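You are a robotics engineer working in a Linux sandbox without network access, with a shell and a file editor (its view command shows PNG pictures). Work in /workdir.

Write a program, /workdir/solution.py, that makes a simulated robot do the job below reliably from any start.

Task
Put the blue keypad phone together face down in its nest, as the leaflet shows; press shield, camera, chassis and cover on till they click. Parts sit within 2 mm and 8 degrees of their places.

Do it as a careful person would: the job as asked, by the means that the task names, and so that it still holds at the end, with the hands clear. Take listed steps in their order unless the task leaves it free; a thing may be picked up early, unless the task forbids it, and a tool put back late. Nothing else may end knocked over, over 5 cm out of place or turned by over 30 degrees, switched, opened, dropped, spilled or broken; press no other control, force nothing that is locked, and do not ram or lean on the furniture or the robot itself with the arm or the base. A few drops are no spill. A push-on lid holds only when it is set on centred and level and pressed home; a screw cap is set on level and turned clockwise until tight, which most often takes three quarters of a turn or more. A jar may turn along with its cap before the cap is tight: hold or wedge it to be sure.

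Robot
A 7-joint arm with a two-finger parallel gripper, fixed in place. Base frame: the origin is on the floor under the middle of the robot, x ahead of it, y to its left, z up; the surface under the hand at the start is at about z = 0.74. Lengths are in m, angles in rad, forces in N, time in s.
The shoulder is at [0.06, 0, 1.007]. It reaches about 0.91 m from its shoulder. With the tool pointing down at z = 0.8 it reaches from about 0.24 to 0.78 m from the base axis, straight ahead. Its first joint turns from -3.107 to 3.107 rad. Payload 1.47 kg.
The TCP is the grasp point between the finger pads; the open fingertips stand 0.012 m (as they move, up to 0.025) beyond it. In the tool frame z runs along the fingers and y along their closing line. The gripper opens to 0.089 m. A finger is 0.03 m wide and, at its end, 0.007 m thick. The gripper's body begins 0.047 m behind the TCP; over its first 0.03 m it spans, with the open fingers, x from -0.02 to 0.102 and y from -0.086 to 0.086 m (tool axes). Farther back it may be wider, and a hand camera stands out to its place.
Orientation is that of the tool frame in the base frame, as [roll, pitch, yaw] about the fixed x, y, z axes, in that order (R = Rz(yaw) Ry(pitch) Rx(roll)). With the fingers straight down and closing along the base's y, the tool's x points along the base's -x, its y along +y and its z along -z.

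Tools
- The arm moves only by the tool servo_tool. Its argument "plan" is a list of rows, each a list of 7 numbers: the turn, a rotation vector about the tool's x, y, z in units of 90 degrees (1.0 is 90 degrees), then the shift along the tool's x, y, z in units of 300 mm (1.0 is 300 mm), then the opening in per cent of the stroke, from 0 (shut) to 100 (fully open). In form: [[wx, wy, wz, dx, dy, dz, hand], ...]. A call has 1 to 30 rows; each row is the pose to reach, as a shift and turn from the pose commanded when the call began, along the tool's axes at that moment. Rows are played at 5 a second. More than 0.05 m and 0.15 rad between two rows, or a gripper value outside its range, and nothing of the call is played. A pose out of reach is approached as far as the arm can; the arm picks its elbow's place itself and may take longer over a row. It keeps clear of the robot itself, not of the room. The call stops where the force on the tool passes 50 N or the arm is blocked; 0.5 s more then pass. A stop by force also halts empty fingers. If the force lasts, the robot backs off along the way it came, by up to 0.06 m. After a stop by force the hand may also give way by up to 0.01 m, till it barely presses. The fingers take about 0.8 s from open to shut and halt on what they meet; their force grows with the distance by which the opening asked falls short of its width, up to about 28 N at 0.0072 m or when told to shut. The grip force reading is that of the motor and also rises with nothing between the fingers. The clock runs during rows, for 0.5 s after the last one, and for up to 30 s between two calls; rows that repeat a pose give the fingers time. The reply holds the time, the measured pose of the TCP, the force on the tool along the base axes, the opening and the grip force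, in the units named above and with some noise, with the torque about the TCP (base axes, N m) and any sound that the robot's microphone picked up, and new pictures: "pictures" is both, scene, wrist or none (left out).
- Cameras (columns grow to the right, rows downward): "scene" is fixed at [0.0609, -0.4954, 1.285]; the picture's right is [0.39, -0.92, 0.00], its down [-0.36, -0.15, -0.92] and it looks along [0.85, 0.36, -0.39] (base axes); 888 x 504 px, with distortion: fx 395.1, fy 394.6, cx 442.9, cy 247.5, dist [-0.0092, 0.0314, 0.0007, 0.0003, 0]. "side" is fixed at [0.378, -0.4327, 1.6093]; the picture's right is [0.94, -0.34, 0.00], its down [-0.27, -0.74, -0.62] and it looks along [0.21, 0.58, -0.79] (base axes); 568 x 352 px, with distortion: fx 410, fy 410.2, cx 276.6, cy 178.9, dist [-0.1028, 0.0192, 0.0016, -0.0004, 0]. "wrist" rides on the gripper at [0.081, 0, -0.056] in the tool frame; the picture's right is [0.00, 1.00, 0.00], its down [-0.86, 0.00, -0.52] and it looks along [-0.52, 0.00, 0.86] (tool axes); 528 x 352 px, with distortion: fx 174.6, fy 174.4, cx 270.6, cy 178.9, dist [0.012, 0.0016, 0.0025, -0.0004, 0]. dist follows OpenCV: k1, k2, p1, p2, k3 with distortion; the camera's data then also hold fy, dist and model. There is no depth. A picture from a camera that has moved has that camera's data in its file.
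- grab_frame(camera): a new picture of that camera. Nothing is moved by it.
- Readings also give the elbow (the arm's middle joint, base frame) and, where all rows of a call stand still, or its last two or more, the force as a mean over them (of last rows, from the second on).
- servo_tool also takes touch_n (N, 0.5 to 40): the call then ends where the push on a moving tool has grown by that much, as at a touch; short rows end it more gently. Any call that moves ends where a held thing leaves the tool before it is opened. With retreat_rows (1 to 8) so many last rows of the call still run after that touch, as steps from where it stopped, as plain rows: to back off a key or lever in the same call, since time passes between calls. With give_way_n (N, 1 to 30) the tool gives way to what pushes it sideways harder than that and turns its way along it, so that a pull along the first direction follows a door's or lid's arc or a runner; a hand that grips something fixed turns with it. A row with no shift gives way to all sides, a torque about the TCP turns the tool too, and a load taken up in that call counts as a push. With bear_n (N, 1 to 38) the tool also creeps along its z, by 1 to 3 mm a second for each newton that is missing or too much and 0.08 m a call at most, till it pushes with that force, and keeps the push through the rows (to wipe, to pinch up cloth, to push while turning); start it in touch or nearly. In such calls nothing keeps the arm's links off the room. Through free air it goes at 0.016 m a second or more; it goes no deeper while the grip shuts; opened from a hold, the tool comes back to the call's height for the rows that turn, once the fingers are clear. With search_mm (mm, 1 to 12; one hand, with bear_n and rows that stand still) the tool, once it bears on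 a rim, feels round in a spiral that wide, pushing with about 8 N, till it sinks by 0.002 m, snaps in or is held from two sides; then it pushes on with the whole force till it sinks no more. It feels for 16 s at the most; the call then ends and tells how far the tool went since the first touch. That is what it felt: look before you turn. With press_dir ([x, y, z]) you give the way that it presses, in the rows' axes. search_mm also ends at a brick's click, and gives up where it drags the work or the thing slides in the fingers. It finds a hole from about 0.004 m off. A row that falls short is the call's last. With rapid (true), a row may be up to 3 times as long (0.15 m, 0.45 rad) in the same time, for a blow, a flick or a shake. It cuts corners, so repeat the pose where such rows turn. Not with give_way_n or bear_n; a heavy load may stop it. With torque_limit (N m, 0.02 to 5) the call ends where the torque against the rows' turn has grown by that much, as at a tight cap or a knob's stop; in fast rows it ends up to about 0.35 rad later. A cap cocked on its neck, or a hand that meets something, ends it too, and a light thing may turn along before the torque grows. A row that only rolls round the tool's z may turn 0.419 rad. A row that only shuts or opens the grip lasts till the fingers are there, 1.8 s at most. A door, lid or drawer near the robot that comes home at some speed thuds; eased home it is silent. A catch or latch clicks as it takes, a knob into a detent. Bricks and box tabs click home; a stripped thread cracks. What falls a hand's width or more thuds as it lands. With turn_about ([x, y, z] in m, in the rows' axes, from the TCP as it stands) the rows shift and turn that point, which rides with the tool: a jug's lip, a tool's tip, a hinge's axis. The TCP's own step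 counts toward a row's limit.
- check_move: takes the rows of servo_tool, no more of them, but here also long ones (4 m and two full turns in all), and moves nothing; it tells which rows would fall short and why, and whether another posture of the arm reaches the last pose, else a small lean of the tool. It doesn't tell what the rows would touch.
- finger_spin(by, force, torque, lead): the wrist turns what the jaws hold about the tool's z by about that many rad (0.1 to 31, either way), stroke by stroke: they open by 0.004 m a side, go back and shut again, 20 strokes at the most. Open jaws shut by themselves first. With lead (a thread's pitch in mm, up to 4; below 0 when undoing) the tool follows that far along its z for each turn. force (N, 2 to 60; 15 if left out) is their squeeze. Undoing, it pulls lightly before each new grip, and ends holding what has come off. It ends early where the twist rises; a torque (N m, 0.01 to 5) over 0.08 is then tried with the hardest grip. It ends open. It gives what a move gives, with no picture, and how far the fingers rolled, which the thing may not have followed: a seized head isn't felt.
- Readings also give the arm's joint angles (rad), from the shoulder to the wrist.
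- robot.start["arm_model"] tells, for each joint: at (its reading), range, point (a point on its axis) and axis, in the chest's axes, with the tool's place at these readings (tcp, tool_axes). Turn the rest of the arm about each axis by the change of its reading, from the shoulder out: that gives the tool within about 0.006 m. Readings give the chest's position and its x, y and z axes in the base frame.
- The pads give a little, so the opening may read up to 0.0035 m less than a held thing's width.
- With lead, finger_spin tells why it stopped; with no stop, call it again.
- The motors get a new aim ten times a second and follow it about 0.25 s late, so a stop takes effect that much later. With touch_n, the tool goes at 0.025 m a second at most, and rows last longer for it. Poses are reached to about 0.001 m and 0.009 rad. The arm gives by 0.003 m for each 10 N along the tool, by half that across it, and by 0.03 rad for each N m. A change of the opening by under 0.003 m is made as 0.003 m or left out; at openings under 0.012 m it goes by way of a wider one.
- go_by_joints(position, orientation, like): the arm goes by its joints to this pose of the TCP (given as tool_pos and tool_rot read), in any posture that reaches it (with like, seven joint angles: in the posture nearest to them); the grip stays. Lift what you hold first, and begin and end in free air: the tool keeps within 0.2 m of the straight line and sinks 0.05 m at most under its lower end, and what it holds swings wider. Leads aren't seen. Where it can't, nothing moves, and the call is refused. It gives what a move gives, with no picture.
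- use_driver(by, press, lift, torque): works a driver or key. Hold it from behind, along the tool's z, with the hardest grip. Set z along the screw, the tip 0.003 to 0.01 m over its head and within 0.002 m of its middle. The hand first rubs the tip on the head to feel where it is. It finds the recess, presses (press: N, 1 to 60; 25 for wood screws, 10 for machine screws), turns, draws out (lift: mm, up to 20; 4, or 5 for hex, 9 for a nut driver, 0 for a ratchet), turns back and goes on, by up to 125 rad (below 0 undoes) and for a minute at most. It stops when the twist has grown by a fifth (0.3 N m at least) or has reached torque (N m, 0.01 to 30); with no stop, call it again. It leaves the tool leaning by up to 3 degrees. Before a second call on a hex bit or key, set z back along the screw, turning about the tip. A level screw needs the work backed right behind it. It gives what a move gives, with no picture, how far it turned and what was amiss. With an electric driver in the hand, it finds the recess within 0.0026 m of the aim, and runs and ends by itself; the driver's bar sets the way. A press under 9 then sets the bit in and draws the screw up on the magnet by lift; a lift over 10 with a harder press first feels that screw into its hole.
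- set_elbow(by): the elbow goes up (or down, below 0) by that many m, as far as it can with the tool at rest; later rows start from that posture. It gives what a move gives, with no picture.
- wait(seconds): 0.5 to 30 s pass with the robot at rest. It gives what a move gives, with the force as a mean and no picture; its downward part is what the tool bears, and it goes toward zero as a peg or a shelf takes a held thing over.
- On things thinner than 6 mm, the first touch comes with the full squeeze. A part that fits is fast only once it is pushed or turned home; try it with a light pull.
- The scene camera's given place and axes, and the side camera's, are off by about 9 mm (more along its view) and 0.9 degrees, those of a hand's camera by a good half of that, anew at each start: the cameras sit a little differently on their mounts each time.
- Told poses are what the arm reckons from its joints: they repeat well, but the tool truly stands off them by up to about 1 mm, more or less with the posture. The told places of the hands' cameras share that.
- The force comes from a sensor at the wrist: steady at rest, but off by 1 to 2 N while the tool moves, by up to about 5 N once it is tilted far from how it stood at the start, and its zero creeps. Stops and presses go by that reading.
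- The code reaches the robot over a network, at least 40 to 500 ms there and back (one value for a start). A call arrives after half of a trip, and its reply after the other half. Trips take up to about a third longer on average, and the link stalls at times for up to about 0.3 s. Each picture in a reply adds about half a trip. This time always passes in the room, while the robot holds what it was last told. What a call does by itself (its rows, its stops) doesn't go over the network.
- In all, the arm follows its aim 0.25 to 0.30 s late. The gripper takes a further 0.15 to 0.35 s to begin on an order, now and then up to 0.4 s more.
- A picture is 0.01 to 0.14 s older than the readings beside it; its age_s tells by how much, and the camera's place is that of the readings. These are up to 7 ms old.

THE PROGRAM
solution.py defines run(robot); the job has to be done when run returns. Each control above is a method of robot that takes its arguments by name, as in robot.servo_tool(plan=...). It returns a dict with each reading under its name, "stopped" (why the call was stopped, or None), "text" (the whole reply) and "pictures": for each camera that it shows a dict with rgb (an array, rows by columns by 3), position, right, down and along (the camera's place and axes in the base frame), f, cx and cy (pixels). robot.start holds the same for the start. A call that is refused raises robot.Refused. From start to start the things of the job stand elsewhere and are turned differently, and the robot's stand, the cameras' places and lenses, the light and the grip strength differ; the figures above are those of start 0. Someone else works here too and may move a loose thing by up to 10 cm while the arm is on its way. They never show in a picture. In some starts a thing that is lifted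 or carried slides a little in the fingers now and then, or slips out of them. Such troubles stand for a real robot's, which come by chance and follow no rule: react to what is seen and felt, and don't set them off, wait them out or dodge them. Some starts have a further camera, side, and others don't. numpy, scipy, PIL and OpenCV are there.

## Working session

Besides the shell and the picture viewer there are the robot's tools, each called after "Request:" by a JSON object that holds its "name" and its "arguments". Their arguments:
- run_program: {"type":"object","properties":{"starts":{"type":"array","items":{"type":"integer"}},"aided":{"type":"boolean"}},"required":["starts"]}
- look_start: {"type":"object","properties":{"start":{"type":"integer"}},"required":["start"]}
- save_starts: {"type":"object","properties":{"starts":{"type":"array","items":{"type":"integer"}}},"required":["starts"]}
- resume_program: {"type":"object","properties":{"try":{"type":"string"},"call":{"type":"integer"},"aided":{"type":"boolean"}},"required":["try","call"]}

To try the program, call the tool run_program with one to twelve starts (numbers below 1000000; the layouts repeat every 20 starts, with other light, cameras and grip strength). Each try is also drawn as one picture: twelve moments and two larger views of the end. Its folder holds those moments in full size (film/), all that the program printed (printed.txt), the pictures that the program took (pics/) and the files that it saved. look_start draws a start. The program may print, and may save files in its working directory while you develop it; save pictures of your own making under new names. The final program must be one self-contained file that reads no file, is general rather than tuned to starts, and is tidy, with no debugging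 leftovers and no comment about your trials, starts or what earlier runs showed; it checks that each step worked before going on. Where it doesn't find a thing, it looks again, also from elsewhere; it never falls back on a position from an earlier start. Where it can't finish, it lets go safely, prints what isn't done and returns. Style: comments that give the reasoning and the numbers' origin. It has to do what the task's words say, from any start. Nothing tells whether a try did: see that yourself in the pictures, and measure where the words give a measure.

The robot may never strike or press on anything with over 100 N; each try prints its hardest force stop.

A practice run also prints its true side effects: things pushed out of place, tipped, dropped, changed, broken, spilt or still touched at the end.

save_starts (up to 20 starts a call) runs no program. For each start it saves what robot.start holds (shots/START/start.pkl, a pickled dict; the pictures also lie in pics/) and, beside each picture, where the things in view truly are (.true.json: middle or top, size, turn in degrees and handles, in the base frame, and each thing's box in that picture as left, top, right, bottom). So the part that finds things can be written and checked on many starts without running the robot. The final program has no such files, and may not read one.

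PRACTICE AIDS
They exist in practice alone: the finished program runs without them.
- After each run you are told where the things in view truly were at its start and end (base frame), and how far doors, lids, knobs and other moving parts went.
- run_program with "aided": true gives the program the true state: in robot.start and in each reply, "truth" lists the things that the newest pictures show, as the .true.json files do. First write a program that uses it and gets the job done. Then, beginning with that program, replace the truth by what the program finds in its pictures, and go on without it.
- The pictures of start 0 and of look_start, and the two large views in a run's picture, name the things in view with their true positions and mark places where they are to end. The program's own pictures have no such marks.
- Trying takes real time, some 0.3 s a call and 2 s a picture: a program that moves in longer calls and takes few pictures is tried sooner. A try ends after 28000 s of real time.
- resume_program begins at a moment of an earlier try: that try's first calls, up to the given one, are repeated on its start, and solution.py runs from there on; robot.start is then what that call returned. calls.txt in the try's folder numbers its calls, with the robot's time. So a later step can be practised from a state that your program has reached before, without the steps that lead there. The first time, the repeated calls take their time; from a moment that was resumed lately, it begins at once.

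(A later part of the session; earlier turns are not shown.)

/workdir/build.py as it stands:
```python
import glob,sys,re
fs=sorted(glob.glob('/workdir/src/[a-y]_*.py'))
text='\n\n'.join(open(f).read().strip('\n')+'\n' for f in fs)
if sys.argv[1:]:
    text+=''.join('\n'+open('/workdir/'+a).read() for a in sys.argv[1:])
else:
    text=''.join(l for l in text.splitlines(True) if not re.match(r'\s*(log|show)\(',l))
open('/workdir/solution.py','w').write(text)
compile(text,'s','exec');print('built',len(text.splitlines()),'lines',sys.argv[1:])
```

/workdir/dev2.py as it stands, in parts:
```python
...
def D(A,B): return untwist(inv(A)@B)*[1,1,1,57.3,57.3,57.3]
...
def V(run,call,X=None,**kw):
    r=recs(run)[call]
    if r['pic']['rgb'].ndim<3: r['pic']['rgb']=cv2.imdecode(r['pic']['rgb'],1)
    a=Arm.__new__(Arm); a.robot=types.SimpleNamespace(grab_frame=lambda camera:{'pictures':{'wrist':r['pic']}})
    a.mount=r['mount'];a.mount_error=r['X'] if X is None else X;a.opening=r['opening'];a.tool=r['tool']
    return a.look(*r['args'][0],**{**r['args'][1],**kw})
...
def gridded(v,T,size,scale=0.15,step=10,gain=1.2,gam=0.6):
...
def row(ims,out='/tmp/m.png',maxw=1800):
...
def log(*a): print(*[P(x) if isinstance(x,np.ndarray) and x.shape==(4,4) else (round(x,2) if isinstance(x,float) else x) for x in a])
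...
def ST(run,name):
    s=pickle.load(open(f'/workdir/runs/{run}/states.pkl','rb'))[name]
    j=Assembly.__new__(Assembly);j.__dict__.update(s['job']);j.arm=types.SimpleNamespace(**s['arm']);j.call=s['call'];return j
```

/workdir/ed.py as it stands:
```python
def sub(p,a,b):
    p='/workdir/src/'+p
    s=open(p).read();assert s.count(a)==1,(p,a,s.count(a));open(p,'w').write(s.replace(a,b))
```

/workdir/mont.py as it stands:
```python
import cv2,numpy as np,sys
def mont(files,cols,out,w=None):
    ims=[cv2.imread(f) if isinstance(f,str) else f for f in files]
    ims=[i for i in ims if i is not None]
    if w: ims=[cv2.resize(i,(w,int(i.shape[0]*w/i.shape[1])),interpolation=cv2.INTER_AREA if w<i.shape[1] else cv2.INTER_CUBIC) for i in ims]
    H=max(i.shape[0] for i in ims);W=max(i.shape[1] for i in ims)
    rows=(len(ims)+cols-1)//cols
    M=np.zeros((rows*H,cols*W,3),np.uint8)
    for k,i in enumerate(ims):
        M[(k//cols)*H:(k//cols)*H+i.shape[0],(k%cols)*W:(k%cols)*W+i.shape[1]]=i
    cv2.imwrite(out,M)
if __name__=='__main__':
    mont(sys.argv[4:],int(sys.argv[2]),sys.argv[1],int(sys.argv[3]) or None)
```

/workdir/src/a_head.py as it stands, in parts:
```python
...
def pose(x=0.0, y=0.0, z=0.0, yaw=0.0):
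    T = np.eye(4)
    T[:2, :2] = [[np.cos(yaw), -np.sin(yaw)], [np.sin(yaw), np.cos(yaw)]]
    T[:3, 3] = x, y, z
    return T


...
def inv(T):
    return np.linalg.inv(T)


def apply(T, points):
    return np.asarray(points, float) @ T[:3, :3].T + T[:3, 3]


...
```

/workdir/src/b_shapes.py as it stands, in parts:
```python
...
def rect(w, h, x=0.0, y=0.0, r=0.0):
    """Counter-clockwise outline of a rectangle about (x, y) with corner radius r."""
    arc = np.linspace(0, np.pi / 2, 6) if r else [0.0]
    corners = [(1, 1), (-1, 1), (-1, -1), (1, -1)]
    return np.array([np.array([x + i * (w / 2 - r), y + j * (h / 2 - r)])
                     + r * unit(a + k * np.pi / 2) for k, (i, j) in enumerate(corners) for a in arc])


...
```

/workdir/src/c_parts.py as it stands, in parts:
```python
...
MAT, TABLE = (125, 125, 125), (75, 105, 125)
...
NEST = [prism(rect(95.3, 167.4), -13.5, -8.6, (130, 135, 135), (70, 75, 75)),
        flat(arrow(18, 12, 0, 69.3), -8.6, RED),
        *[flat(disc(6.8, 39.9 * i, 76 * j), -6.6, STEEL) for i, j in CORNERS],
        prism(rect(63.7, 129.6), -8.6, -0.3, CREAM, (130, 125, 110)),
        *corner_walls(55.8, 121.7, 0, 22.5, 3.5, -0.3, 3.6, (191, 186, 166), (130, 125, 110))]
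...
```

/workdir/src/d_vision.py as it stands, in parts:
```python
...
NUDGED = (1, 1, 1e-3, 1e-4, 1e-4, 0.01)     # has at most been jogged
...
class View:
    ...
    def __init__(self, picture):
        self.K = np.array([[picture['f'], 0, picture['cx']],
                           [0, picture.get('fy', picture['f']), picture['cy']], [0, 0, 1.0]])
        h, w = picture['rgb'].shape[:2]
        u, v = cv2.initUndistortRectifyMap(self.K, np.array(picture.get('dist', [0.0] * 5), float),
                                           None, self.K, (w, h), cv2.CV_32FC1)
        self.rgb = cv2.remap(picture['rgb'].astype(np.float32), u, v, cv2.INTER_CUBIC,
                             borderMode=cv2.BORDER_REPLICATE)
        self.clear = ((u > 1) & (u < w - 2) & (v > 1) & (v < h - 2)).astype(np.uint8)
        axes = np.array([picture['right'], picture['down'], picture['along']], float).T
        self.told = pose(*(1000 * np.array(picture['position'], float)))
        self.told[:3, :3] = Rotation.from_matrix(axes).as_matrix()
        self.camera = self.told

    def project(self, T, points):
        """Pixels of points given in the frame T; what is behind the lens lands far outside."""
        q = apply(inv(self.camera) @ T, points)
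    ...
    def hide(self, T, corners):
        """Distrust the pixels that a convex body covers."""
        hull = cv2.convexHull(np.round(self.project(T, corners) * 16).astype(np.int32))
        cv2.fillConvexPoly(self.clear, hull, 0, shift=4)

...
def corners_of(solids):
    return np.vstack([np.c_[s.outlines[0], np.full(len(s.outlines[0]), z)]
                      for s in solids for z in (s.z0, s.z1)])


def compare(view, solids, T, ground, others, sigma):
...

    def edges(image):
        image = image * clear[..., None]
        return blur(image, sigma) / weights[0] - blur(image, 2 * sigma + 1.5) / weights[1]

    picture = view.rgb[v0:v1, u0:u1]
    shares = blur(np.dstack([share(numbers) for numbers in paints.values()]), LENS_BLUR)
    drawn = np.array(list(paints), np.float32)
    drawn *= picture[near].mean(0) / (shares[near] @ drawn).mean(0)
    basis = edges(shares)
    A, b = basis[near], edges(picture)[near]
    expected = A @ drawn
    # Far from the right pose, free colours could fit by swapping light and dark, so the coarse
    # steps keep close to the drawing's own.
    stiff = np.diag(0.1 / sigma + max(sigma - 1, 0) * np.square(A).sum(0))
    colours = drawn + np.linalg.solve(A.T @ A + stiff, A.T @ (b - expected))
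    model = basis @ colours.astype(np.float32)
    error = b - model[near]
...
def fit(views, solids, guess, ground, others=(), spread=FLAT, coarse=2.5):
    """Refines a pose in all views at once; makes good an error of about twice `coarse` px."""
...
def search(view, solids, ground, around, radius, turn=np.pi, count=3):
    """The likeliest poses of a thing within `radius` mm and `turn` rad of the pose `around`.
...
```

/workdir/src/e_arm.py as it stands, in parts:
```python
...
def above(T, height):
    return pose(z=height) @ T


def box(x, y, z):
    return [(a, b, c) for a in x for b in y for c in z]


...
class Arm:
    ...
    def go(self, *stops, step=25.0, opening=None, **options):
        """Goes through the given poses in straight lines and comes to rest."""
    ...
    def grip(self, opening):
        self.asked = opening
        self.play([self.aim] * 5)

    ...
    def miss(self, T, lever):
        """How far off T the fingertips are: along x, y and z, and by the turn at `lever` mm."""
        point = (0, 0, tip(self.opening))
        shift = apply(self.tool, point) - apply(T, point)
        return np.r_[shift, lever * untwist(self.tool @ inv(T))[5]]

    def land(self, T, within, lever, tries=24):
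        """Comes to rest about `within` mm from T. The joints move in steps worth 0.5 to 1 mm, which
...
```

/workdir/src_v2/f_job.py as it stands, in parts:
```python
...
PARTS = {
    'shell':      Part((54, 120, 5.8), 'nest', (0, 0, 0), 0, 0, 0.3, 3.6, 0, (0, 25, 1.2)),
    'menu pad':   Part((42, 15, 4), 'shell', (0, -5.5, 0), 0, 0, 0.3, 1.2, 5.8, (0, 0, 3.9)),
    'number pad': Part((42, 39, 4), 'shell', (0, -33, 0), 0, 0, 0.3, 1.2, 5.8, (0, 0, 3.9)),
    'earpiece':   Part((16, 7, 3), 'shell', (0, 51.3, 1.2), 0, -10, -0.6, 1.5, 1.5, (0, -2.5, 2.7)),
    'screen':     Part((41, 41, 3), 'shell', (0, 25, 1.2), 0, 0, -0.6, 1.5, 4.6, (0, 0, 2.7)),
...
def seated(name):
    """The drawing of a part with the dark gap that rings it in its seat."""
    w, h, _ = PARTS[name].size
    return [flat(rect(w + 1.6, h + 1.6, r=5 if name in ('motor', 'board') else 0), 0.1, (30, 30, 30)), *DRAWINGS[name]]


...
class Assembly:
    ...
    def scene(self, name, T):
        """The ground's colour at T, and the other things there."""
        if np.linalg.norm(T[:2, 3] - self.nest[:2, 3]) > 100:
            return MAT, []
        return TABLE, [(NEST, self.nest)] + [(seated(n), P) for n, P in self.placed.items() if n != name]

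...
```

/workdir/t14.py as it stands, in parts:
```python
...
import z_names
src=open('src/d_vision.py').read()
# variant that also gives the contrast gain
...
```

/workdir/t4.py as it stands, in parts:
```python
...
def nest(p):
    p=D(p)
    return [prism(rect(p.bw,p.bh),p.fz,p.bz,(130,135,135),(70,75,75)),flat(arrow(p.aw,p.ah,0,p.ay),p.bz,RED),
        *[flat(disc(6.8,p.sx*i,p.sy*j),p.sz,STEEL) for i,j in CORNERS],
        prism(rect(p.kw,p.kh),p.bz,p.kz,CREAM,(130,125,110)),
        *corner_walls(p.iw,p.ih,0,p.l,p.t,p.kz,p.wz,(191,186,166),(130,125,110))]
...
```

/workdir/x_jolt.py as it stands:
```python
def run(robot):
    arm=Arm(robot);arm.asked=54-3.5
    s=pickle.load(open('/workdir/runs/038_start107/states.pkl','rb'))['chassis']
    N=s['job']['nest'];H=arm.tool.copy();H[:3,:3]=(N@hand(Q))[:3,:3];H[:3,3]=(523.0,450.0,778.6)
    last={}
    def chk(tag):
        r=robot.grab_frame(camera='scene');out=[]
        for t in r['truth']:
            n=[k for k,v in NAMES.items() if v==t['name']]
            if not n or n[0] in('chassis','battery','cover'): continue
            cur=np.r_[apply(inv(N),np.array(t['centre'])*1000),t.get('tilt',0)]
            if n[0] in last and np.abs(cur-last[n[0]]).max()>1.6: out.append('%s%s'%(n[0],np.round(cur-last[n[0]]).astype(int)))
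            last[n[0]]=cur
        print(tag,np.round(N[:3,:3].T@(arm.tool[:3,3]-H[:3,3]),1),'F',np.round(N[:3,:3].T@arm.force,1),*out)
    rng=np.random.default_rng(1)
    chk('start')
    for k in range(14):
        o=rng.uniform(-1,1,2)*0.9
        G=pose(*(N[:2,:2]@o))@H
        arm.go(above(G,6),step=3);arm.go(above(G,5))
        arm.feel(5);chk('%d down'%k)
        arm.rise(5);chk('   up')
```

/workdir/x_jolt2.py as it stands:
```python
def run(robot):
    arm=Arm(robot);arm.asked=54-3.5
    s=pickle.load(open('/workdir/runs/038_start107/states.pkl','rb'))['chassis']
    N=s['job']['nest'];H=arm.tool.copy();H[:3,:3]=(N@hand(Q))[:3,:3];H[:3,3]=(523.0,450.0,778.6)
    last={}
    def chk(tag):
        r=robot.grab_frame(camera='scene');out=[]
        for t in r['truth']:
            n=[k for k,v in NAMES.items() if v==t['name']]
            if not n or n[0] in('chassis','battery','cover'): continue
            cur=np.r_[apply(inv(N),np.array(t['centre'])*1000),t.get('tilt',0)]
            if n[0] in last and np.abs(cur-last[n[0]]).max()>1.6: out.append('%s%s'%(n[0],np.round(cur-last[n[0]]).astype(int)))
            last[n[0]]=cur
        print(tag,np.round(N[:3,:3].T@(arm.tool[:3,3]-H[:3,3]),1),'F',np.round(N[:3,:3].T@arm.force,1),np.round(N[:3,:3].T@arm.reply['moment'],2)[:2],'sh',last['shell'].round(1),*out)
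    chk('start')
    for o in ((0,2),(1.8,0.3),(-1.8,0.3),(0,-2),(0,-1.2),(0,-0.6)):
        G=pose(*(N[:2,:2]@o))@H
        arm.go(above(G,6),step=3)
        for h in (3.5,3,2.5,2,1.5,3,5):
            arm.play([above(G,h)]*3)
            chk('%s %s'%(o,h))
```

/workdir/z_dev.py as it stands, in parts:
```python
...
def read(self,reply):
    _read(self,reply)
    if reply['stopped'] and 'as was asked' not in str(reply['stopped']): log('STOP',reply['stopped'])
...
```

```bash
cd /workdir
cat > b2.py <<'E'
from dev2 import *
import re
from collections import defaultdict
R=defaultdict(list)
for d in sorted(sum([glob.glob(f'runs/{a}*') for a in sys.argv[1:]],[])):
    name=None;row_={}
    try: N=ST(d[5:],'shell').nest
    except Exception: continue
    for l in open(d+'/log.txt'):
        m=re.search(r'INSTALL (.*) t=',l)
        if m: name=m.group(1);r=row_[name]=dict(run=d[5:])
        if '## recheck' in l: r={}
        m=re.search(r'in grip TRUE \[(-?\d+), (-?\d+)\] yaw (\S+) .*\] \[(\S+) (\S+) (\S+) (\S+)°',l)
        if m:
            x,y,yaw,X,Y,Z,W=map(float,m.groups());r['grip']=apply(inv(pose(X,Y,0,np.radians(W))),(x,y,0))[:2]
        m=re.search(r'grip \S+( pad)? (\S+) (\S+) (\S+)$',l)
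        if m and 'in grip' not in l:
            try: r['lean']=float(m.group(2))
            except: pass
        m=re.search(r'whole .* in nest \[(.*)\]',l)
        if m and 'shell' not in r: r['shell']=np.array(m.group(1).split(),float)
        m=re.search(r'RESULT \S+ \[(.*?)\] \S+( TRUE \[(-?\d+), (-?\d+)\])?',l)
        if m and 'res' not in r:
            r['res']=np.array(m.group(1).split(),float)
            if m.group(2): r['true']=apply(inv(N),(float(m.group(3)),float(m.group(4)),0))[:2]
    for n,r in row_.items(): R[n].append(r)
for n in ('shell','board','chassis','cover'):
    print(n)
    if n=='chassis':
        for r in R[n]: print('  ',*[f'{k} {v}' for k,v in r.items()])
    for grp in (('019','020','021'),('029','038'),('05','06','07')):
      for k in ('grip','shell','res','true'):
        a=np.array([r[k] for r in R[n] if k in r and r['run'].startswith(grp)])
        if len(a): print('  ',grp[0],k,len(a),'med',np.median(a,0),'mean',a.mean(0),'sd',a.std(0))
E
python b2.py 019 020 021 029 038
```

```text
shell
   019 grip 10 med [0.42 0.06] mean [0.53 0.04] sd [0.59 0.44]
   019 res 20 med [-0.03  0.06 -0.18] mean [-0.02  0.1  -0.18] sd [0.19 0.21 0.15]
   019 true 10 med [-0.32 -0.02] mean [ 0.11 -0.14] sd [1.   0.36]
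   029 grip 20 med [0.19 0.31] mean [0.18 0.43] sd [0.46 0.52]
   029 res 20 med [-0.01  0.   -0.1 ] mean [-0.03 -0.01 -0.13] sd [0.19 0.2  0.18]
   029 true 20 med [-0.14  0.09] mean [-0.06  0.11] sd [0.46 0.38]
board
   019 grip 10 med [0.32 0.07] mean [0.47 0.13] sd [0.71 0.65]
   019 shell 20 med [ 0.15 -0.26 -0.19] mean [ 0.07 -0.27 -0.22] sd [0.31 0.29 0.21]
   019 res 20 med [-0.15  0.51  0.33] mean [-0.07  0.5   0.3 ] sd [0.57 0.57 0.41]
   019 true 10 med [ 0.08 -0.05] mean [ 0.21 -0.18] sd [0.78 0.77]
   029 grip 17 med [0.3  0.33] mean [0.18 0.32] sd [0.48 0.45]
   029 shell 17 med [ 0.01 -0.34 -0.06] mean [ 0.04 -0.33 -0.04] sd [0.29 0.4  0.34]
   029 res 17 med [-0.23  0.13  0.15] mean [-0.27  0.22  0.21] sd [0.41 0.36 0.41]
   029 true 17 med [-0.14  0.08] mean [-0.05 -0.01] sd [0.62 0.66]
chassis
   run 019_start36 lean 0.0 shell [ 0.09 -0.46 -0.41] grip [ 0.38 -0.01] res [-0.01 -0.02 -0.09] true [0.35 0.23]
   run 019_start39 lean 0.0 shell [-0.19 -0.94 -0.49] grip [ 0.83 -0.92] res [0.33 0.48 0.14] true [-0.56 -0.67]
   run 020_start40 lean 0.0 shell [-0.2  -0.91 -0.03] grip [0.54 0.14] res [ 0.47  1.53 -0.21] true [-0.17  0.08]
   run 020_start41 lean 0.0 shell [ 0.28 -1.43 -0.49] grip [ 1.4  -0.56] res [ 0.39 -0.83 -0.12] true [ 1.83 -2.85]
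   run 020_start45 lean 0.0 shell [ 0.51 -1.31 -0.28] grip [1.01 0.44] res [-0.51  0.36  0.31] true [1.68 0.12]
   run 020_start46 lean 0.0 shell [ 0.12 -0.47 -0.4 ] grip [0.92 0.01] res [-0.1   0.4   0.21] true [ 1.16 -1.61]
   run 020_start47 lean 0.0 shell [-0.18 -0.91 -0.16] grip [-0.12  0.54] res [-0.31  0.31  0.04] true [-0.48  0.16]
   run 020_start48 lean 0.0 shell [-0.03 -1.23 -0.17] grip [-0.98 -0.85] res [ 0.21  1.16 -0.07] true [-1.08 -0.31]
   run 020_start49 lean 0.0 shell [-1.05 -0.96 -0.23] grip [-0.28  0.11] res [ 0.32  2.39 -0.03] true [-0.79  0.92]
   run 020_start50 lean 0.0 shell [-0.02 -1.1   0.19] grip [0.4  0.17] res [ 0.18  1.42 -0.06] true [-0.52 -0.01]
   run 021_start62 lean 0.0 shell [ 0.76 -0.86 -0.69] res [-0.44  0.32  0.89]
   run 021_start63 lean 0.0 shell [-1.   -1.5  -0.49] res [0.62 0.91 0.25]
   run 021_start64 lean 0.0 shell [ 0.07 -1.02 -0.64] res [0.3  1.07 0.77]
   run 021_start71 lean 0.0 shell [ 0.67 -0.57 -0.57] res [-0.35  1.08  0.62]
   run 021_start72 lean 0.0 shell [ 0.69 -1.81 -0.83] res [-0.57  1.95  0.93]
   run 021_start73 lean 0.0 shell [ 0.15 -0.93 -0.19] res [-0.21  0.62  0.1 ]
   run 021_start74 lean 0.0 shell [ 0.24 -1.85 -0.8 ] res [-0.02  2.69  0.79]
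   run 021_start75 lean 0.0 shell [-0.13 -1.16 -0.46] res [0.   0.75 0.25]
   run 021_start77 lean 0.0 shell [-0.07 -1.55 -0.23] res [0.17 0.72 0.07]
   run 029_start63 lean 0.0 shell [ 0.52 -1.02 -0.11] grip [0.64 0.52] res [-0.13  0.43 -0.02] true [-0.13  0.08]
   run 029_start71 lean 0.0 shell [-0.    0.14 -0.91] grip [-0.64  0.55] res [ 0.25 -0.18  0.93] true [-0.84  0.56]
   run 029_start78 lean 0.0 shell [-0.48 -0.81 -0.15] grip [-0.12  0.01] res [ 0.02 -0.01  0.09] true [-0.25 -0.78]
   run 029_start83 lean 0.0 shell [ 0.05 -0.31 -0.07] grip [ 0.53 -0.07] res [0.42 0.22 0.18] true [ 0.46 -0.57]
   run 029_start85 lean 0.0 shell [ 0.39 -0.91  0.49] grip [0.41 0.61] res [-0.11  0.89 -0.61] true [0.86 0.02]
   run 029_start89 lean 0.0 shell [-0.29 -1.13  0.09] grip [-0.78 -0.11] res [ 0.34  0.9  -0.16] true [-1.    0.72]
   run 029_start92 lean 0.0 shell [ 0.02 -0.58 -0.18] grip [ 0.07 -0.13] res [-0.11  0.06  0.11] true [-0.23  0.1 ]
   run 038_start100 lean 0.0 shell [-0.19 -0.93 -0.65] grip [-0.32  0.32] res [0.72 0.54 0.79] true [-0.22  0.31]
   run 038_start101 lean 0.0 shell [ 0.06 -0.65 -0.42] grip [-0.02 -0.01] res [0.01 0.37 0.18] true [ 0.32 -0.35]
   run 038_start102 lean 0.0 shell [-0.82 -0.63 -0.12] grip [-0.36 -0.06] res [0.29 0.3  0.01] true [-0.24 -0.01]
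   run 038_start103 lean 0.0 shell [-0.42 -0.89 -0.08] grip [0.2  0.34] res [ 0.38  0.2  -0.06] true [ 0.06 -1.23]
   run 038_start104 lean 0.0 shell [ 0.49 -0.23 -0.03] grip [-0.43 -0.01] res [-0.53  0.18  0.13] true [-0.33 -0.28]
   run 038_start105 lean 0.0 shell [-0.12 -0.73 -0.22] grip [ 0.16 -0.17] res [0.13 0.25 0.04] true [-0.34 -0.74]
   run 038_start106 lean 0.0 shell [ 0.98 -0.54  0.26] grip [-0.13  1.84] res [-0.2   0.28 -0.31] true [1.49 1.06]
   run 038_start107 lean 0.0 shell [-0.51 -1.08 -0.25] grip [ 0.41 -0.14] res [0.02 0.49 0.23] true [ 0.13 -0.31]
   run 038_start108 lean 0.0 shell [ 0.61 -0.07  0.16] grip [0.17 0.22] res [-0.44  0.36 -0.38] true [0.23 0.29]
   run 038_start109 lean 0.0 shell [ 0.02 -1.01  0.08] grip [-0.67 -0.3 ] res [0.1  0.57 0.22] true [-0.1  -0.82]
   019 grip 10 med [0.47 0.06] mean [ 0.41 -0.09] sd [0.67 0.48]
   019 shell 19 med [ 0.07 -1.02 -0.41] mean [ 0.04 -1.1  -0.39] sd [0.47 0.39 0.26]
   019 res 19 med [0.   0.75 0.14] mean [0.02 0.91 0.25] sd [0.34 0.82 0.36]
   019 true 10 med [-0.32  0.03] mean [ 0.14 -0.4 ] sd [1.   1.03]
   029 grip 17 med [-0.02 -0.01] mean [-0.05  0.2 ] sd [0.42 0.49]
   029 shell 17 med [ 0.02 -0.73 -0.11] mean [ 0.02 -0.67 -0.12] sd [0.45 0.36 0.32]
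   029 res 17 med [0.02 0.3  0.09] mean [0.07 0.34 0.08] sd [0.31 0.27 0.36]
   029 true 17 med [-0.13 -0.01] mean [-0.01 -0.11] sd [0.57 0.59]
cover
   019 grip 10 med [ 0.01 -0.1 ] mean [ 0.05 -0.22] sd [0.54 0.64]
   019 shell 19 med [ 0.13 -0.99 -0.34] mean [ 0.01 -0.95 -0.3 ] sd [0.41 0.67 0.38]
   019 res 19 med [-0.44  0.04 -0.23] mean [-0.5  -0.   -0.33] sd [0.37 0.26 0.58]
   019 true 10 med [-0.07 -0.49] mean [ 0.17 -0.48] sd [0.93 0.58]
   029 grip 16 med [0.03 0.18] mean [0.11 0.11] sd [0.37 0.56]
   029 shell 16 med [ 0.12 -0.52  0.01] mean [ 0.07 -0.58 -0.05] sd [0.5  0.44 0.41]
   029 res 16 med [-0.43  0.19 -0.59] mean [-0.55  0.26 -0.56] sd [0.28 0.25 0.28]
   029 true 16 med [0.11 0.28] mean [0.17 0.32] sd [0.56 0.5 ]
```

```bash
cd /workdir && ls -la runs/038_start10*/views.pkl | head -3; ls runs/*/views.pkl | wc -l; cat > t20.py <<'E'
from dev2 import *
import re,os,copy
from collections import defaultdict
from multiprocessing import Pool
def one(run):
    out={};name=None;calls=[]
    for l in open(f'runs/{run}/log.txt'):
        m=re.search(r'INSTALL (.*) t=',l) or re.search(r'## (recheck .*)',l)
        if m: name=m.group(1);new=True
        m=re.match(r'#(\d+)\s+whole .* in nest \[(.*?)\]',l)
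        if m and new: calls.append((name,int(m.group(1)),np.array(m.group(2).split(),float)));new=False
    if 'chassis' not in [c[0] for c in calls]: return {}
    j0=ST(run,'menu pad');ref=D(j0.nest,j0.placed['shell'])[[0,1,5]]
    for name,call,w in calls:
        if name not in ('board','chassis','recheck motor','recheck SIM','camera','speaker'): continue
        j=ST(run,name if name in PARTS else 'chassis');v=V(run,call)
        shell=j.placed['shell'];W=j.nest@pose(w[0],w[1],0,np.radians(w[2]))
        j.placed={n:W@inv(shell)@P for n,P in j.placed.items()}
        out[name,'A']=np.r_[w-ref,0]
        b=copy.deepcopy(v);b.hide(W,[(*p,z) for p in rect(46,112,r=5) for z in (5.2,)])
        for n in ('camera','torch','motor','speaker'):
            if n in j.placed: b.hide(j.placed[n],corners_of(seated(n)))
        f=fit([b],seated('shell'),W,*j.scene('shell',W),(2,2,1e-3,1e-4,1e-4,0.02),1.5)
        out[name,'B']=np.r_[D(j.nest,f.pose)[[0,1,5]]-ref,f.score]
        n=fit([b],NEST,j.nest,TABLE,[(seated(k),P) for k,P in j.placed.items()],(2,2,1e-3,1e-4,1e-4,0.02),0)
        out[name,'nest']=np.r_[D(j.nest,n.pose)[[0,1,5]],n.score]
        b.hide(W,box((-60,60),(-90,-50),(3,)))
        f=fit([b],seated('shell'),W,*j.scene('shell',W),(2,2,1e-3,1e-4,1e-4,0.02),1.5)
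        out[name,'C']=np.r_[D(j.nest,f.pose)[[0,1,5]]-ref,f.score]
    return out
if __name__=='__main__':
    runs=[d.split('/')[1] for d in sorted(glob.glob('runs/038_*/views.pkl')+glob.glob('runs/029_*/views.pkl'))]
    R=defaultdict(list)
    with Pool(2) as p:
        for o in p.map(one,runs):
            for k,r in o.items(): R[k].append(r)
    for k,a in R.items():
        a=np.array(a);print(k,len(a),'mean',a.mean(0),'sd',a.std(0))
E
time python t20.py
```

```text
-rw-r--r-- 1 agent agent 19383016 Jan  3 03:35 runs/038_start100/views.pkl
-rw-r--r-- 1 agent agent 24129396 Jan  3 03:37 runs/038_start101/views.pkl
-rw-r--r-- 1 agent agent 23763209 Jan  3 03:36 runs/038_start102/views.pkl
48
('board', 'A') 17 mean [ 0.1  -0.31  0.11  0.  ] sd [0.25 0.39 0.3  0.  ]
('board', 'B') 17 mean [1.31 0.28 0.48 0.5 ] sd [0.95 2.13 0.86 0.09]
('board', 'nest') 17 mean [-0.04  0.14 -0.    0.63] sd [0.13 0.18 0.04 0.02]
('board', 'C') 17 mean [0.91 0.55 0.09 0.51] sd [0.81 2.33 0.87 0.1 ]
('camera', 'A') 17 mean [ 0.06 -0.32  0.1   0.  ] sd [0.27 0.4  0.22 0.  ]
('camera', 'B') 17 mean [0.53 0.33 0.22 0.58] sd [0.87 1.32 0.67 0.09]
('camera', 'nest') 17 mean [-0.01  0.08 -0.    0.61] sd [0.2  0.18 0.04 0.03]
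('camera', 'C') 17 mean [ 0.13  0.96 -0.12  0.55] sd [0.64 1.2  0.75 0.1 ]
('speaker', 'A') 17 mean [-0.05 -0.57  0.24  0.  ] sd [0.33 0.17 0.47 0.  ]
('speaker', 'B') 17 mean [-0.15 -1.8   0.86  0.66] sd [0.36 0.71 1.21 0.05]
('speaker', 'nest') 17 mean [-0.04  0.05 -0.04  0.66] sd [0.16 0.12 0.03 0.02]
('speaker', 'C') 17 mean [-0.14  3.7   0.48  0.71] sd [0.26 1.07 0.75 0.04]
('recheck motor', 'A') 17 mean [ 0.18 -0.71  0.12  0.  ] sd [0.48 0.32 0.35 0.  ]
('recheck motor', 'B') 17 mean [-2.14 -0.45  0.21  0.5 ] sd [0.9  1.02 0.46 0.12]
('recheck motor', 'nest') 17 mean [0.04 0.16 0.05 0.57] sd [0.21 0.19 0.03 0.04]
('recheck motor', 'C') 17 mean [-1.78  2.37 -0.    0.43] sd [0.72 0.79 0.35 0.11]
('recheck SIM', 'A') 17 mean [-0.1  -0.76  0.22  0.  ] sd [0.34 0.3  0.49 0.  ]
('recheck SIM', 'B') 17 mean [-0.11 -1.81  0.75  0.67] sd [0.34 0.83 1.   0.05]
('recheck SIM', 'nest') 17 mean [-0.08  0.01 -0.03  0.66] sd [0.2  0.17 0.04 0.03]
('recheck SIM', 'C') 17 mean [-0.15  3.84  0.27  0.71] sd [0.28 1.26 0.51 0.05]
('chassis', 'A') 17 mean [ 0.07 -0.65  0.03  0.  ] sd [0.39 0.35 0.32 0.  ]
('chassis', 'B') 17 mean [ 0.7  -0.15  0.14  0.56] sd [0.98 1.61 0.66 0.08]
('chassis', 'nest') 17 mean [-0.02  0.24 -0.    0.6 ] sd [0.14 0.2  0.04 0.02]
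('chassis', 'C') 17 mean [ 0.27  0.48 -0.27  0.56] sd [0.8  1.34 0.82 0.08]
real	4m14.802s
user	8m17.094s
sys	0m8.369s
```

```bash
cd /workdir && ls -d runs/02[2-5]*; for d in runs/02[2-5]*; do tail -2 $d/calls.txt; head -c 600 $d/printed.txt; done; python - <<'E'
s=open('x_jolt.py').read()
s=s[:s.index("    rng=")]+'''    chk('start')
    G=pose(*(N[:2,:2]@(0.2,0.5)))@H
    for o in ((0,0),(0,-1),(0,1),(1,0),(-1,0),(0,-1.4),(0,1.4),(1.4,0),(-1.4,0),(0,-2),(0,2),(1,-1),(-1,1),(0,-1.2),(0,-1.2)):
        P=above(pose(*(N[:2,:2]@o))@G,4.5)
        arm.go(above(P,2),step=3);arm.land(P,0.25,60)
        m=N[:3,:3].T@arm.miss(G,60)[:3]
        arm.grip(55.5);arm.grip(59)
        chk('%s %s'%(o,m))
        G=pose(*(N[:2,:2]@(0.2,0.5)),2)@H
        Pg=above(G,1.1)
        arm.go(Pg,step=2);arm.land(Pg,0.3,60);arm.grip(54-3.5)
        G=pose(*arm.miss(Pg,60)[:2])@G
        arm.go(above(arm.aim,6),step=1);chk('    lifted %.1f'%arm.opening)
'''
s=s.replace("in('chassis','battery','cover')","in('battery','cover')").replace("if n[0] in last and","if n[0]!='chassis' and n[0] in last and")
s=s.replace("np.round(N[:3,:3].T@(arm.tool[:3,3]-H[:3,3]),1),'F',np.round(N[:3,:3].T@arm.force,1),","'sh',last['shell'].round(1),'ch',last['chassis'].round(1),")
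open('x_jolt2.py','w').write(s)
E
python build.py z_dev.py x_jolt2.py
```

```text
runs/022_start78
runs/023_start78
runs/024_start71
runs/025_start71
163 357.8 s servo_tool
164 358.1 s grab_frame
tool [0.663, 0.0465, 0.7846] [3.137, -0.004, -0.005] 0.041 [-0.2, -0.4, -0.1]
blue front shell [0.639, 0.046, 0.757] -90.0 0 [0.754, 0.76]
long green board [0.595, 0.324, 0.754] -93.0 0 [0.753, 0.756]
small screen module [0.663, 0.046, 0.766] -90.0 0 [0.765, 0.768]
black earpiece [0.691, 0.046, 0.757] -90.0 0 [0.755, 0.758]
ringer speaker [0.537, -0.168, 0.755] -75.0 0 [0.753, 0.757]
yellow sim card [0.555, -0.238, 0.753] -75.0 0 [0.753, 0.754]
steel board shield [0.7, -0.199, 0.755] -75.0 0 [0.753, 0.756]
rear chassis [0.59, 0.236, 0.757] -93.0 0 [0.753, 0.761]
blue battery cover [0.725, 0.28166 362.8 s servo_tool
167 363.1 s grab_frame
tool [0.663, 0.0465, 0.7846] [3.137, -0.004, -0.005] 0.041 [-0.2, -0.4, -0.1]
[0.663, 0.0465, 0.7848] 0.041 0.1 [-0.1, -0.4, -0.1] None
41.6 small screen module [0.67, 0.047, 0.758] -90.0 4 [0.755, 0.761]
41.6 black earpiece [0.691, 0.046, 0.757] -90.0 0 [0.755, 0.758]
[0.663, 0.0465, 0.7848] 0.046 0.0 [-0.2, -0.4, 0.0] None
46 small screen module [0.67, 0.047, 0.758] -90.0 4 [0.755, 0.761]
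46 black earpiece [0.691, 0.046, 0.757] -90.0 0 [0.755, 0.758]
415 863.1 s servo_tool
416 863.4 s grab_frame
tool [0.6375, -0.0551, 0.7803] [3.138, -0.002, -0.014] 0.0539 [0.7, 0.3, 0.0]
hover shell [639, -54, 757] -90.0 t0 [754, 760] | board [639, -54, 760] -90.0 t0 [758, 761] | speaker [592, -53, 762] -90.0 t0 [759, 764] | card [629, -54, 760] -90.0 t0 [759, 760] | chassis [638, -54, 766] -91.0 t0 [761, 770]
[0.6375, -0.055, 0.7804] 0.0549 0.7 [0.6, 0.9, 0.0] None
54.6 shell [639, -54, 757] -90.0 t0 [754, 760] | board [639, -54, 760] -90.0 t0 [758, 761] | speaker [592, -53, 762] -90.0 t0 [759, 764] | card [629, -54, 760] -90.0 t0 [759, 760] | chassis [639, -54, 763] -90.0 t0 [758, 767]
[0.6375, -0.416 865.2 s servo_tool
417 865.5 s grab_frame
tool [0.6374, -0.0552, 0.7803] [3.138, -0.002, -0.014] 0.0549 [0.4, 0.1, 0.1]
hover shell [639, -54, 757] -90.0 t0 [754, 760] | board [640, -54, 760] -90.0 t0 [758, 761] | card [631, -57, 761] -91.0 t4 [759, 762] | chassis [639, -54, 763] -90.0 t1 [758, 768]
[0.6374, -0.0552, 0.7804] 0.0549 0.4 [0.5, 0.1, 0.0] None
54.6 shell [639, -54, 757] -90.0 t0 [754, 760] | board [640, -54, 760] -90.0 t0 [758, 761] | card [631, -57, 761] -91.0 t4 [759, 762] | chassis [639, -54, 763] -91.0 t1 [758, 768]
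[0.6374, -0.0552, 0.7804] 0.0589 0.1 [0.5, -0.2, 0.2] None
59 shell [639, -54, 757] -90.0 t0 [754, 760]built 1428 lines ['z_dev.py', 'x_jolt2.py']
```

Request:
{"name": "resume_program", "arguments": {"try": "038_start107", "call": 434, "aided": true}}

```text
start 107: the program ran to its end; ended at 1165 s after 206 calls; force stops 0; side effects: kp chassis is still touched; picture: runs/046_start107/film.png
truly, at the start (base frame, m): blue front shell middle [0.412, 0.55, 0.756], turned -38.0 degrees; white number pad middle [0.73, 0.337, 0.755], turned -56.0 degrees; green menu pad middle [0.567, 0.312, 0.755], turned -56.0 degrees; long green board middle [0.272, 0.658, 0.754], turned -38.0 degrees; small screen module middle [0.689, 0.399, 0.754], turned -56.0 degrees; black earpiece middle [0.626, 0.355, 0.754], turned -56.0 degrees; white torch module middle [0.685, 0.267, 0.755], turned -56.0 degrees; coin motor middle [0.714, 0.224, 0.755], turned -56.0 degrees; ringer speaker middle [0.609, 0.25, 0.755], turned -56.0 degrees; yellow sim card middle [0.649, 0.19, 0.753], turned -56.0 degrees; small grey battery middle [0.487, 0.66, 0.756], turned -38.0 degrees; steel board shield middle [0.773, 0.273, 0.755], turned -56.0 degrees; square camera middle [0.655, 0.311, 0.755], turned -56.0 degrees; rear chassis middle [0.342, 0.604, 0.757], turned -38.0 degrees; blue battery cover middle [0.384, 0.74, 0.756], turned 52.0 degrees
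truly, at the end (base frame, m): blue front shell middle [0.524, 0.45, 0.757], turned -45.0 degrees; long green board middle [0.524, 0.45, 0.76], turned -45.0 degrees; white torch module middle [0.568, 0.473, 0.762], turned -45.0 degrees; ringer speaker middle [0.492, 0.418, 0.762], turned -45.0 degrees; yellow sim card middle [0.516, 0.442, 0.761], turned -45.0 degrees; small grey battery middle [0.487, 0.66, 0.756], turned -38.0 degrees; steel board shield middle [0.543, 0.47, 0.761], turned -45.0 degrees; square camera middle [0.557, 0.484, 0.762], turned -45.0 degrees; rear chassis middle [0.524, 0.451, 0.767], turned -45.0 degrees; blue battery cover middle [0.384, 0.74, 0.756], turned 52.0 degrees; module rest middle [0.673, 0.293, 0.746], turned -56.0 degrees; housing rest middle [0.376, 0.647, 0.746], turned -38.0 degrees; leaflet middle [0.732, 0.658, 0.873], turned -45.0 degrees
start sh [ 0.1 -0.3  2.5  0. ] ch [-0.6 -1.  13.5  0. ]
(0, 0) [-0.16 -0.19  5.  ] sh [ 0.1 -0.3  2.5  0. ] ch [ 0.1 -0.3  8.5  0. ]
    lifted 54.1 sh [ 0.1 -0.3  2.5  0. ] ch [ 0.1 -0.3 13.5  0. ]
(0, -1) [-0.09 -1.12  5.  ] sh [0.8 0.4 2.5 0. ] ch [0.8 0.4 8.5 0. ] speaker[1 2 0 0] SIM[1 2 0 0]
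    lifted 54.1 sh [ 0.1 -0.3  2.5  0. ] ch [ 0.1 -0.3 14.5  0. ]
(0, 1) [-0.26  1.03  4.8 ] sh [ 0.1 -0.3  2.5  0. ] ch [ 0.1 -0.3  8.5  0. ] board[ 1 -2  0  0] speaker[-1 -2  0  0] SIM[-1 -2  0  0] shield[ 1 -2  0  0]
    lifted 54.1 sh [ 0.1 -0.3  2.5  0. ] ch [ 0.1 -0.3 13.5  0. ]
(1, 0) [ 0.97 -0.2   4.9 ] sh [ 0.1 -0.3  2.5  0. ] ch [ 0.1 -0.3  8.5  0. ]
    lifted 54.1 sh [ 0.1 -0.3  2.5  0. ] ch [ 0.1 -0.3 13.5  0. ]
(-1, 0) [-0.92  0.04  4.4 ] sh [ 0.1 -0.3  2.5  0. ] ch [ 0.1 -0.3  8.5  0. ]
    lifted 54.1 sh [ 0.1 -0.3  2.5  0. ] ch [-0.6 -1.  14.5  0. ]
(0, -1.4) [-0.14 -1.56  4.8 ] sh [0.8 0.4 2.5 0. ] ch [0.8 0.4 8.5 0. ] SIM[1 2 0 0]
    lifted 54.1 sh [0.8 0.4 2.5 0. ] ch [ 0.1 -0.3 13.5  0. ]
(0, 1.4) [-0.08  1.37  5.1 ] sh [ 0.1 -0.3  2.5  0. ] ch [ 0.8 -1.   8.5  0. ] SIM[-1 -4  1  6]
    lifted 54.1 sh [ 0.1 -0.3  2.5  0. ] ch [ 0.1 -0.3 13.5  0. ]
(1.4, 0) [ 1.2  -0.12  4.2 ] sh [ 0.8 -1.   2.5  0. ] ch [ 1.5 -0.3  8.5  0. ]
    lifted 54.1 sh [ 0.1 -0.3  2.5  0. ] ch [ 0.1 -0.3 14.5  0. ] speaker[-2  1  0  0] SIM[-2  1  0  0]
(-1.4, 0) [-1.18 -0.03  3.8 ] sh [ 0.1 -0.3  2.5  0. ] ch [ 0.1 -0.3  8.5  0. ]
    lifted 54.1 sh [ 0.1 -0.3  2.5  0. ] ch [ 0.1 -0.3 14.5  0. ]
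(0, -2) [ 0.1  -2.04  4.8 ] sh [0.8 0.4 2.5 0. ] ch [0.8 0.4 8.5 0. ]
    lifted 54.1 sh [ 0.1 -0.3  2.5  0. ] ch [ 0.1 -0.3 13.5  0. ]
(0, 2) [-0.23  2.15  4.7 ] sh [ 0.1 -0.3  2.5  0. ] ch [0.1 2.5 8.5 1. ]
    lifted 54.1 sh [ 0.1 -0.3  2.5  0. ] ch [-0.6  0.4 14.5  1. ]
(1, -1) [ 1.15 -1.13  4.8 ] sh [ 0.1 -0.3  2.5  0. ] ch [ 0.1 -0.3  8.5  0. ]
    lifted 54.1 sh [ 0.1 -0.3  2.5  0. ] ch [ 0.1 -0.3 14.5  0. ]
(-1, 1) [-0.94  0.86  4.9 ] sh [ 0.1 -0.3  2.5  0. ] ch [ 0.1 -0.3  8.5  0. ]
    lifted 54.1 sh [ 0.1 -0.3  2.5  0. ] ch [-0.6  0.4 13.5  0. ]
(0, -1.2) [ 0.03 -1.12  4.1 ] sh [ 0.1 -0.3  2.5  0. ] ch [0.1 1.1 8.5 0. ]
    lifted 54.1 sh [0.8 0.4 2.5 0. ] ch [ 0.1 -0.3 14.5  0. ]
(0, -1.2) [-0.   -1.32  4.4 ] sh [ 0.1 -0.3  2.5  0. ] ch [0.8 0.4 8.5 0. ]
    lifted 54.1 sh [ 0.1 -0.3  2.5  0. ] ch [-0.6  0.4 12.5  0. ]
```

```bash
cd /workdir
python - <<'E'
import glob,re
for d in sorted(glob.glob('/workdir/runs/0[23][089]*')+glob.glob('/workdir/runs/019*')):
    try: L=open(d+'/log.txt').read()
    except: continue
    i=L.find('INSTALL battery')
    if i>0:
        for l in L[i:].split('\n'):
            if 'MOVED' in l: print(d[-13:],l)
E
cat > t21.py <<'E'
from dev2 import *
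import re,os,copy
from collections import defaultdict
from multiprocessing import Pool
def one(run):
    out={};name=None;calls=[]
    for l in open(f'runs/{run}/log.txt'):
        m=re.search(r'INSTALL (.*) t=',l) or re.search(r'## (recheck .*)',l)
        if m: name=m.group(1);new=True
        m=re.match(r'#(\d+)\s+whole .* in nest \[(.*?)\]',l)
        if m and new: calls.append((name,int(m.group(1)),np.array(m.group(2).split(),float)));new=False
    if 'chassis' not in [c[0] for c in calls]: return {}
    j0=ST(run,'menu pad');ref=D(j0.nest,j0.placed['shell'])[[0,1,5]]
    for name,call,w in calls:
        if name not in ('board','chassis'): continue
        j=ST(run,name if name in PARTS else 'chassis');v=V(run,call)
        shell=j.placed['shell'];W=j.nest@pose(w[0],w[1],0,np.radians(w[2]))
        j.placed={n:W@inv(shell)@P for n,P in j.placed.items()}
        out[name,'A']=np.r_[w-ref,0]
        b=copy.deepcopy(v)
        plan,ok=v.plan(j.nest,(90,160),1)
        ring=ok.copy();ring[10:-10,12:-12]=False
        cast=np.median(plan[ring]/plan[ring].mean(1,keepdims=True),0)
        c=(v.rgb/cast)@np.array([-0.3,-0.7,1],np.float32)
        b.rgb=np.dstack([c+100]*3).astype(np.float32)
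        if name=='chassis': cv2.imwrite(f'/tmp/blue_{run}.png',np.clip((gridded(b,j.nest@pose(z=4),(80,140),0.4,0,1,1)[...,0].astype(int)-80)*3,0,255).astype(np.uint8))
        f=fit([b],seated('shell'),W,*j.scene('shell',W),(2,2,1e-3,1e-4,1e-4,0.02),0)
        f=fit([b],seated('shell'),f.pose,*j.scene('shell',W),(2,2,1e-3,1e-4,1e-4,0.02),0)
        out[name,'B']=np.r_[D(j.nest,f.pose)[[0,1,5]]-ref,f.score]
    return out
if __name__=='__main__':
    runs=[d.split('/')[1] for d in sorted(glob.glob('runs/038_*/views.pkl')+glob.glob('runs/029_*/views.pkl'))]
    R=defaultdict(list)
    with Pool(2) as p:
        for o in p.map(one,runs):
            for k,r in o.items(): R[k].append(r)
    for k,a in R.items():
        a=np.array(a);print(k,len(a),'mean',a.mean(0),'sd',a.std(0))
    row([cv2.imread(f) for f in sorted(glob.glob('/tmp/blue_*'))][:16],maxw=1700)
E
time python t21.py
```

```text
/038_start102 #458   !! MOVED motor* [-15.  49.   8.  11.] -> [-15.  46.   7.   0.]
('board', 'A') 17 mean [ 0.1  -0.31  0.11  0.  ] sd [0.25 0.39 0.3  0.  ]
('board', 'B') 17 mean [ 0.09 -0.29  0.02 -0.46] sd [0.24 0.39 0.17 0.04]
('chassis', 'A') 17 mean [ 0.07 -0.65  0.03  0.  ] sd [0.39 0.35 0.32 0.  ]
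('chassis', 'B') 17 mean [ 0.18 -0.04 -0.08 -0.45] sd [0.29 0.26 0.22 0.04]
real	0m15.865s
user	0m29.394s
sys	0m1.596s
```

View /tmp/m.png

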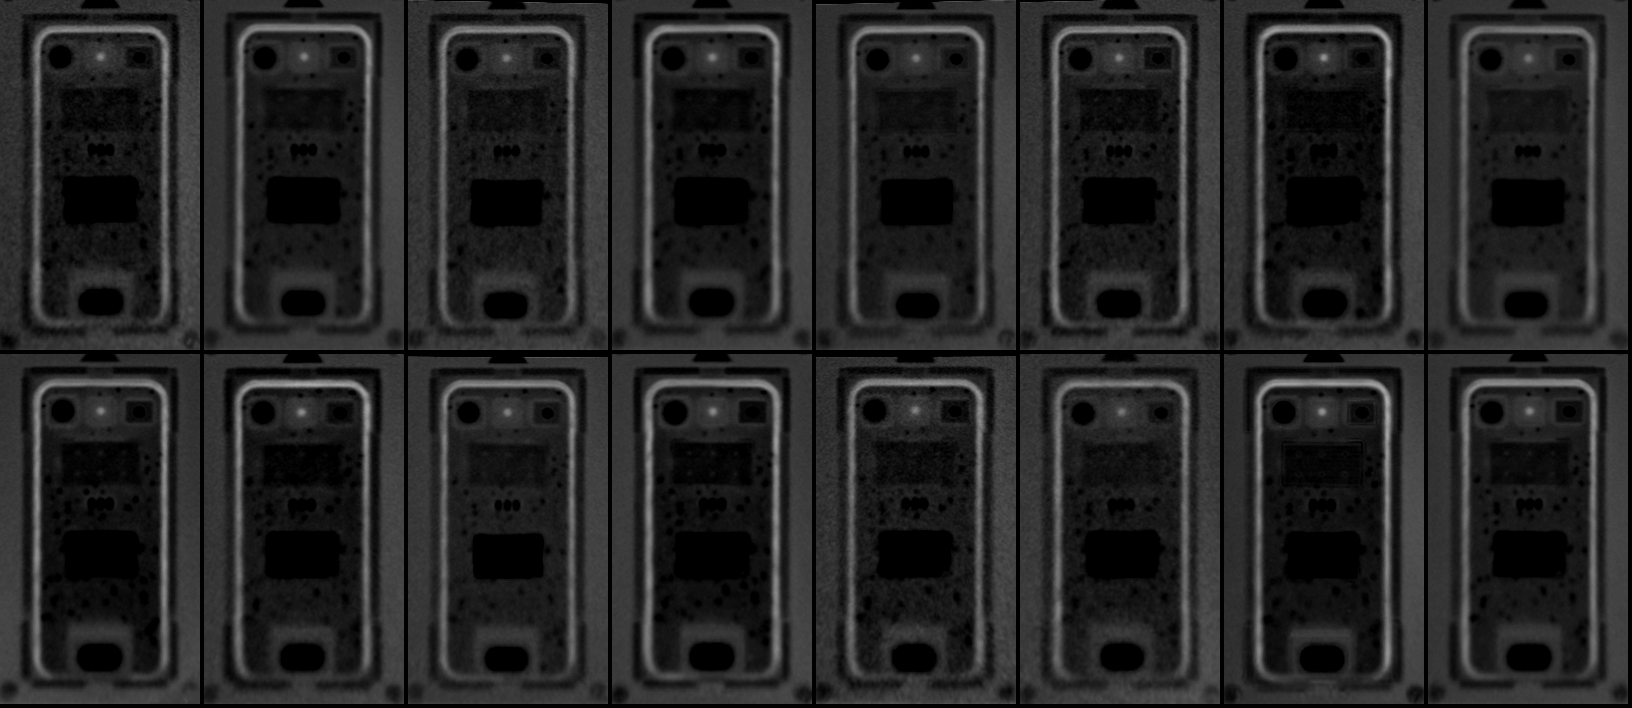

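```bash
cd /workdir && python - <<'E'
from ed import sub
sub('d_vision.py',"""        self.camera = self.told

""","""        self.camera = self.told
        self.hue = None         # if set, only this mix of red, green and blue is looked at

""")
sub('d_vision.py',"""    drawn *= picture[near].mean(0) / (shares[near] @ drawn).mean(0)
""","""    light = picture[near].mean(0) / (shares[near] @ drawn).mean(0)
    drawn *= light
    if view.hue is not None:
        mix = np.outer(view.hue / light, np.ones(3)).astype(np.float32)
        picture, drawn = picture @ mix, drawn @ mix
""")
E
python - <<'E'
s=open('/workdir/t21.py').read()
a=s.index("        plan,ok=");b=s.index("    return out")
s=s[:a]+'''        b.hue=(-0.3,-0.7,1)
        f=fit([b],seated('shell'),W,*j.scene('shell',W),NUDGED,1.5)
        out[name,'B']=np.r_[D(j.nest,f.pose)[[0,1,5]]-ref,f.score]
        for n,P in j.placed.items():
            if n not in('shell','board'): b.hide(P,corners_of(seated(n))+np.sign(corners_of(seated(n)))*(0.7,0.7,0))
        f=fit([b],seated('shell'),W,*j.scene('shell',W),NUDGED,0)
        out[name,'C']=np.r_[D(j.nest,f.pose)[[0,1,5]]-ref,f.score]
        f=fit([b],seated('shell'),W,*j.scene('shell',W),NUDGED,1.5)
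        out[name,'D']=np.r_[D(j.nest,f.pose)[[0,1,5]]-ref,f.score]
        f=fit([b],seated('shell'),W@pose(1,-1),*j.scene('shell',W),NUDGED,1.5)
        out[name,'Doff']=np.r_[D(j.nest,f.pose)[[0,1,5]]-ref,f.score]
'''+s[b:]
s=s.replace("    row([cv2","    #row([cv2").replace("'sd',a.std(0))","'sd',a.std(0),a[:,3].min())")
open('/workdir/t21.py','w').write(s)
E
time python t21.py
```

```text
('board', 'A') 17 mean [ 0.1  -0.31  0.11  0.  ] sd [0.25 0.39 0.3  0.  ] 0.0
('board', 'B') 17 mean [ 0.1  -0.34  0.03  0.88] sd [0.24 0.39 0.17 0.02] 0.8425757876553489
('board', 'C') 17 mean [ 0.1  -0.18  0.03  0.88] sd [0.24 0.39 0.17 0.02] 0.8406004284411366
('board', 'D') 17 mean [ 0.09 -0.2   0.03  0.89] sd [0.24 0.4  0.17 0.02] 0.8407087300802286
('board', 'Doff') 17 mean [ 0.09 -0.2   0.03  0.89] sd [0.25 0.4  0.17 0.02] 0.8411000345722557
('chassis', 'A') 17 mean [ 0.07 -0.65  0.03  0.  ] sd [0.39 0.35 0.32 0.  ] 0.0
('chassis', 'B') 17 mean [ 0.19 -0.13 -0.09  0.9 ] sd [0.29 0.3  0.21 0.02] 0.8693881026157192
('chassis', 'C') 17 mean [ 0.18 -0.15 -0.08  0.91] sd [0.3  0.31 0.21 0.01] 0.8806282249687484
('chassis', 'D') 17 mean [ 0.18 -0.1  -0.08  0.9 ] sd [0.29 0.29 0.22 0.01] 0.8796253172246418
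('chassis', 'Doff') 17 mean [ 0.19 -0.1  -0.09  0.9 ] sd [0.29 0.28 0.21 0.01] 0.877865072795319
real	0m58.298s
user	1m50.439s
sys	0m4.395s
```

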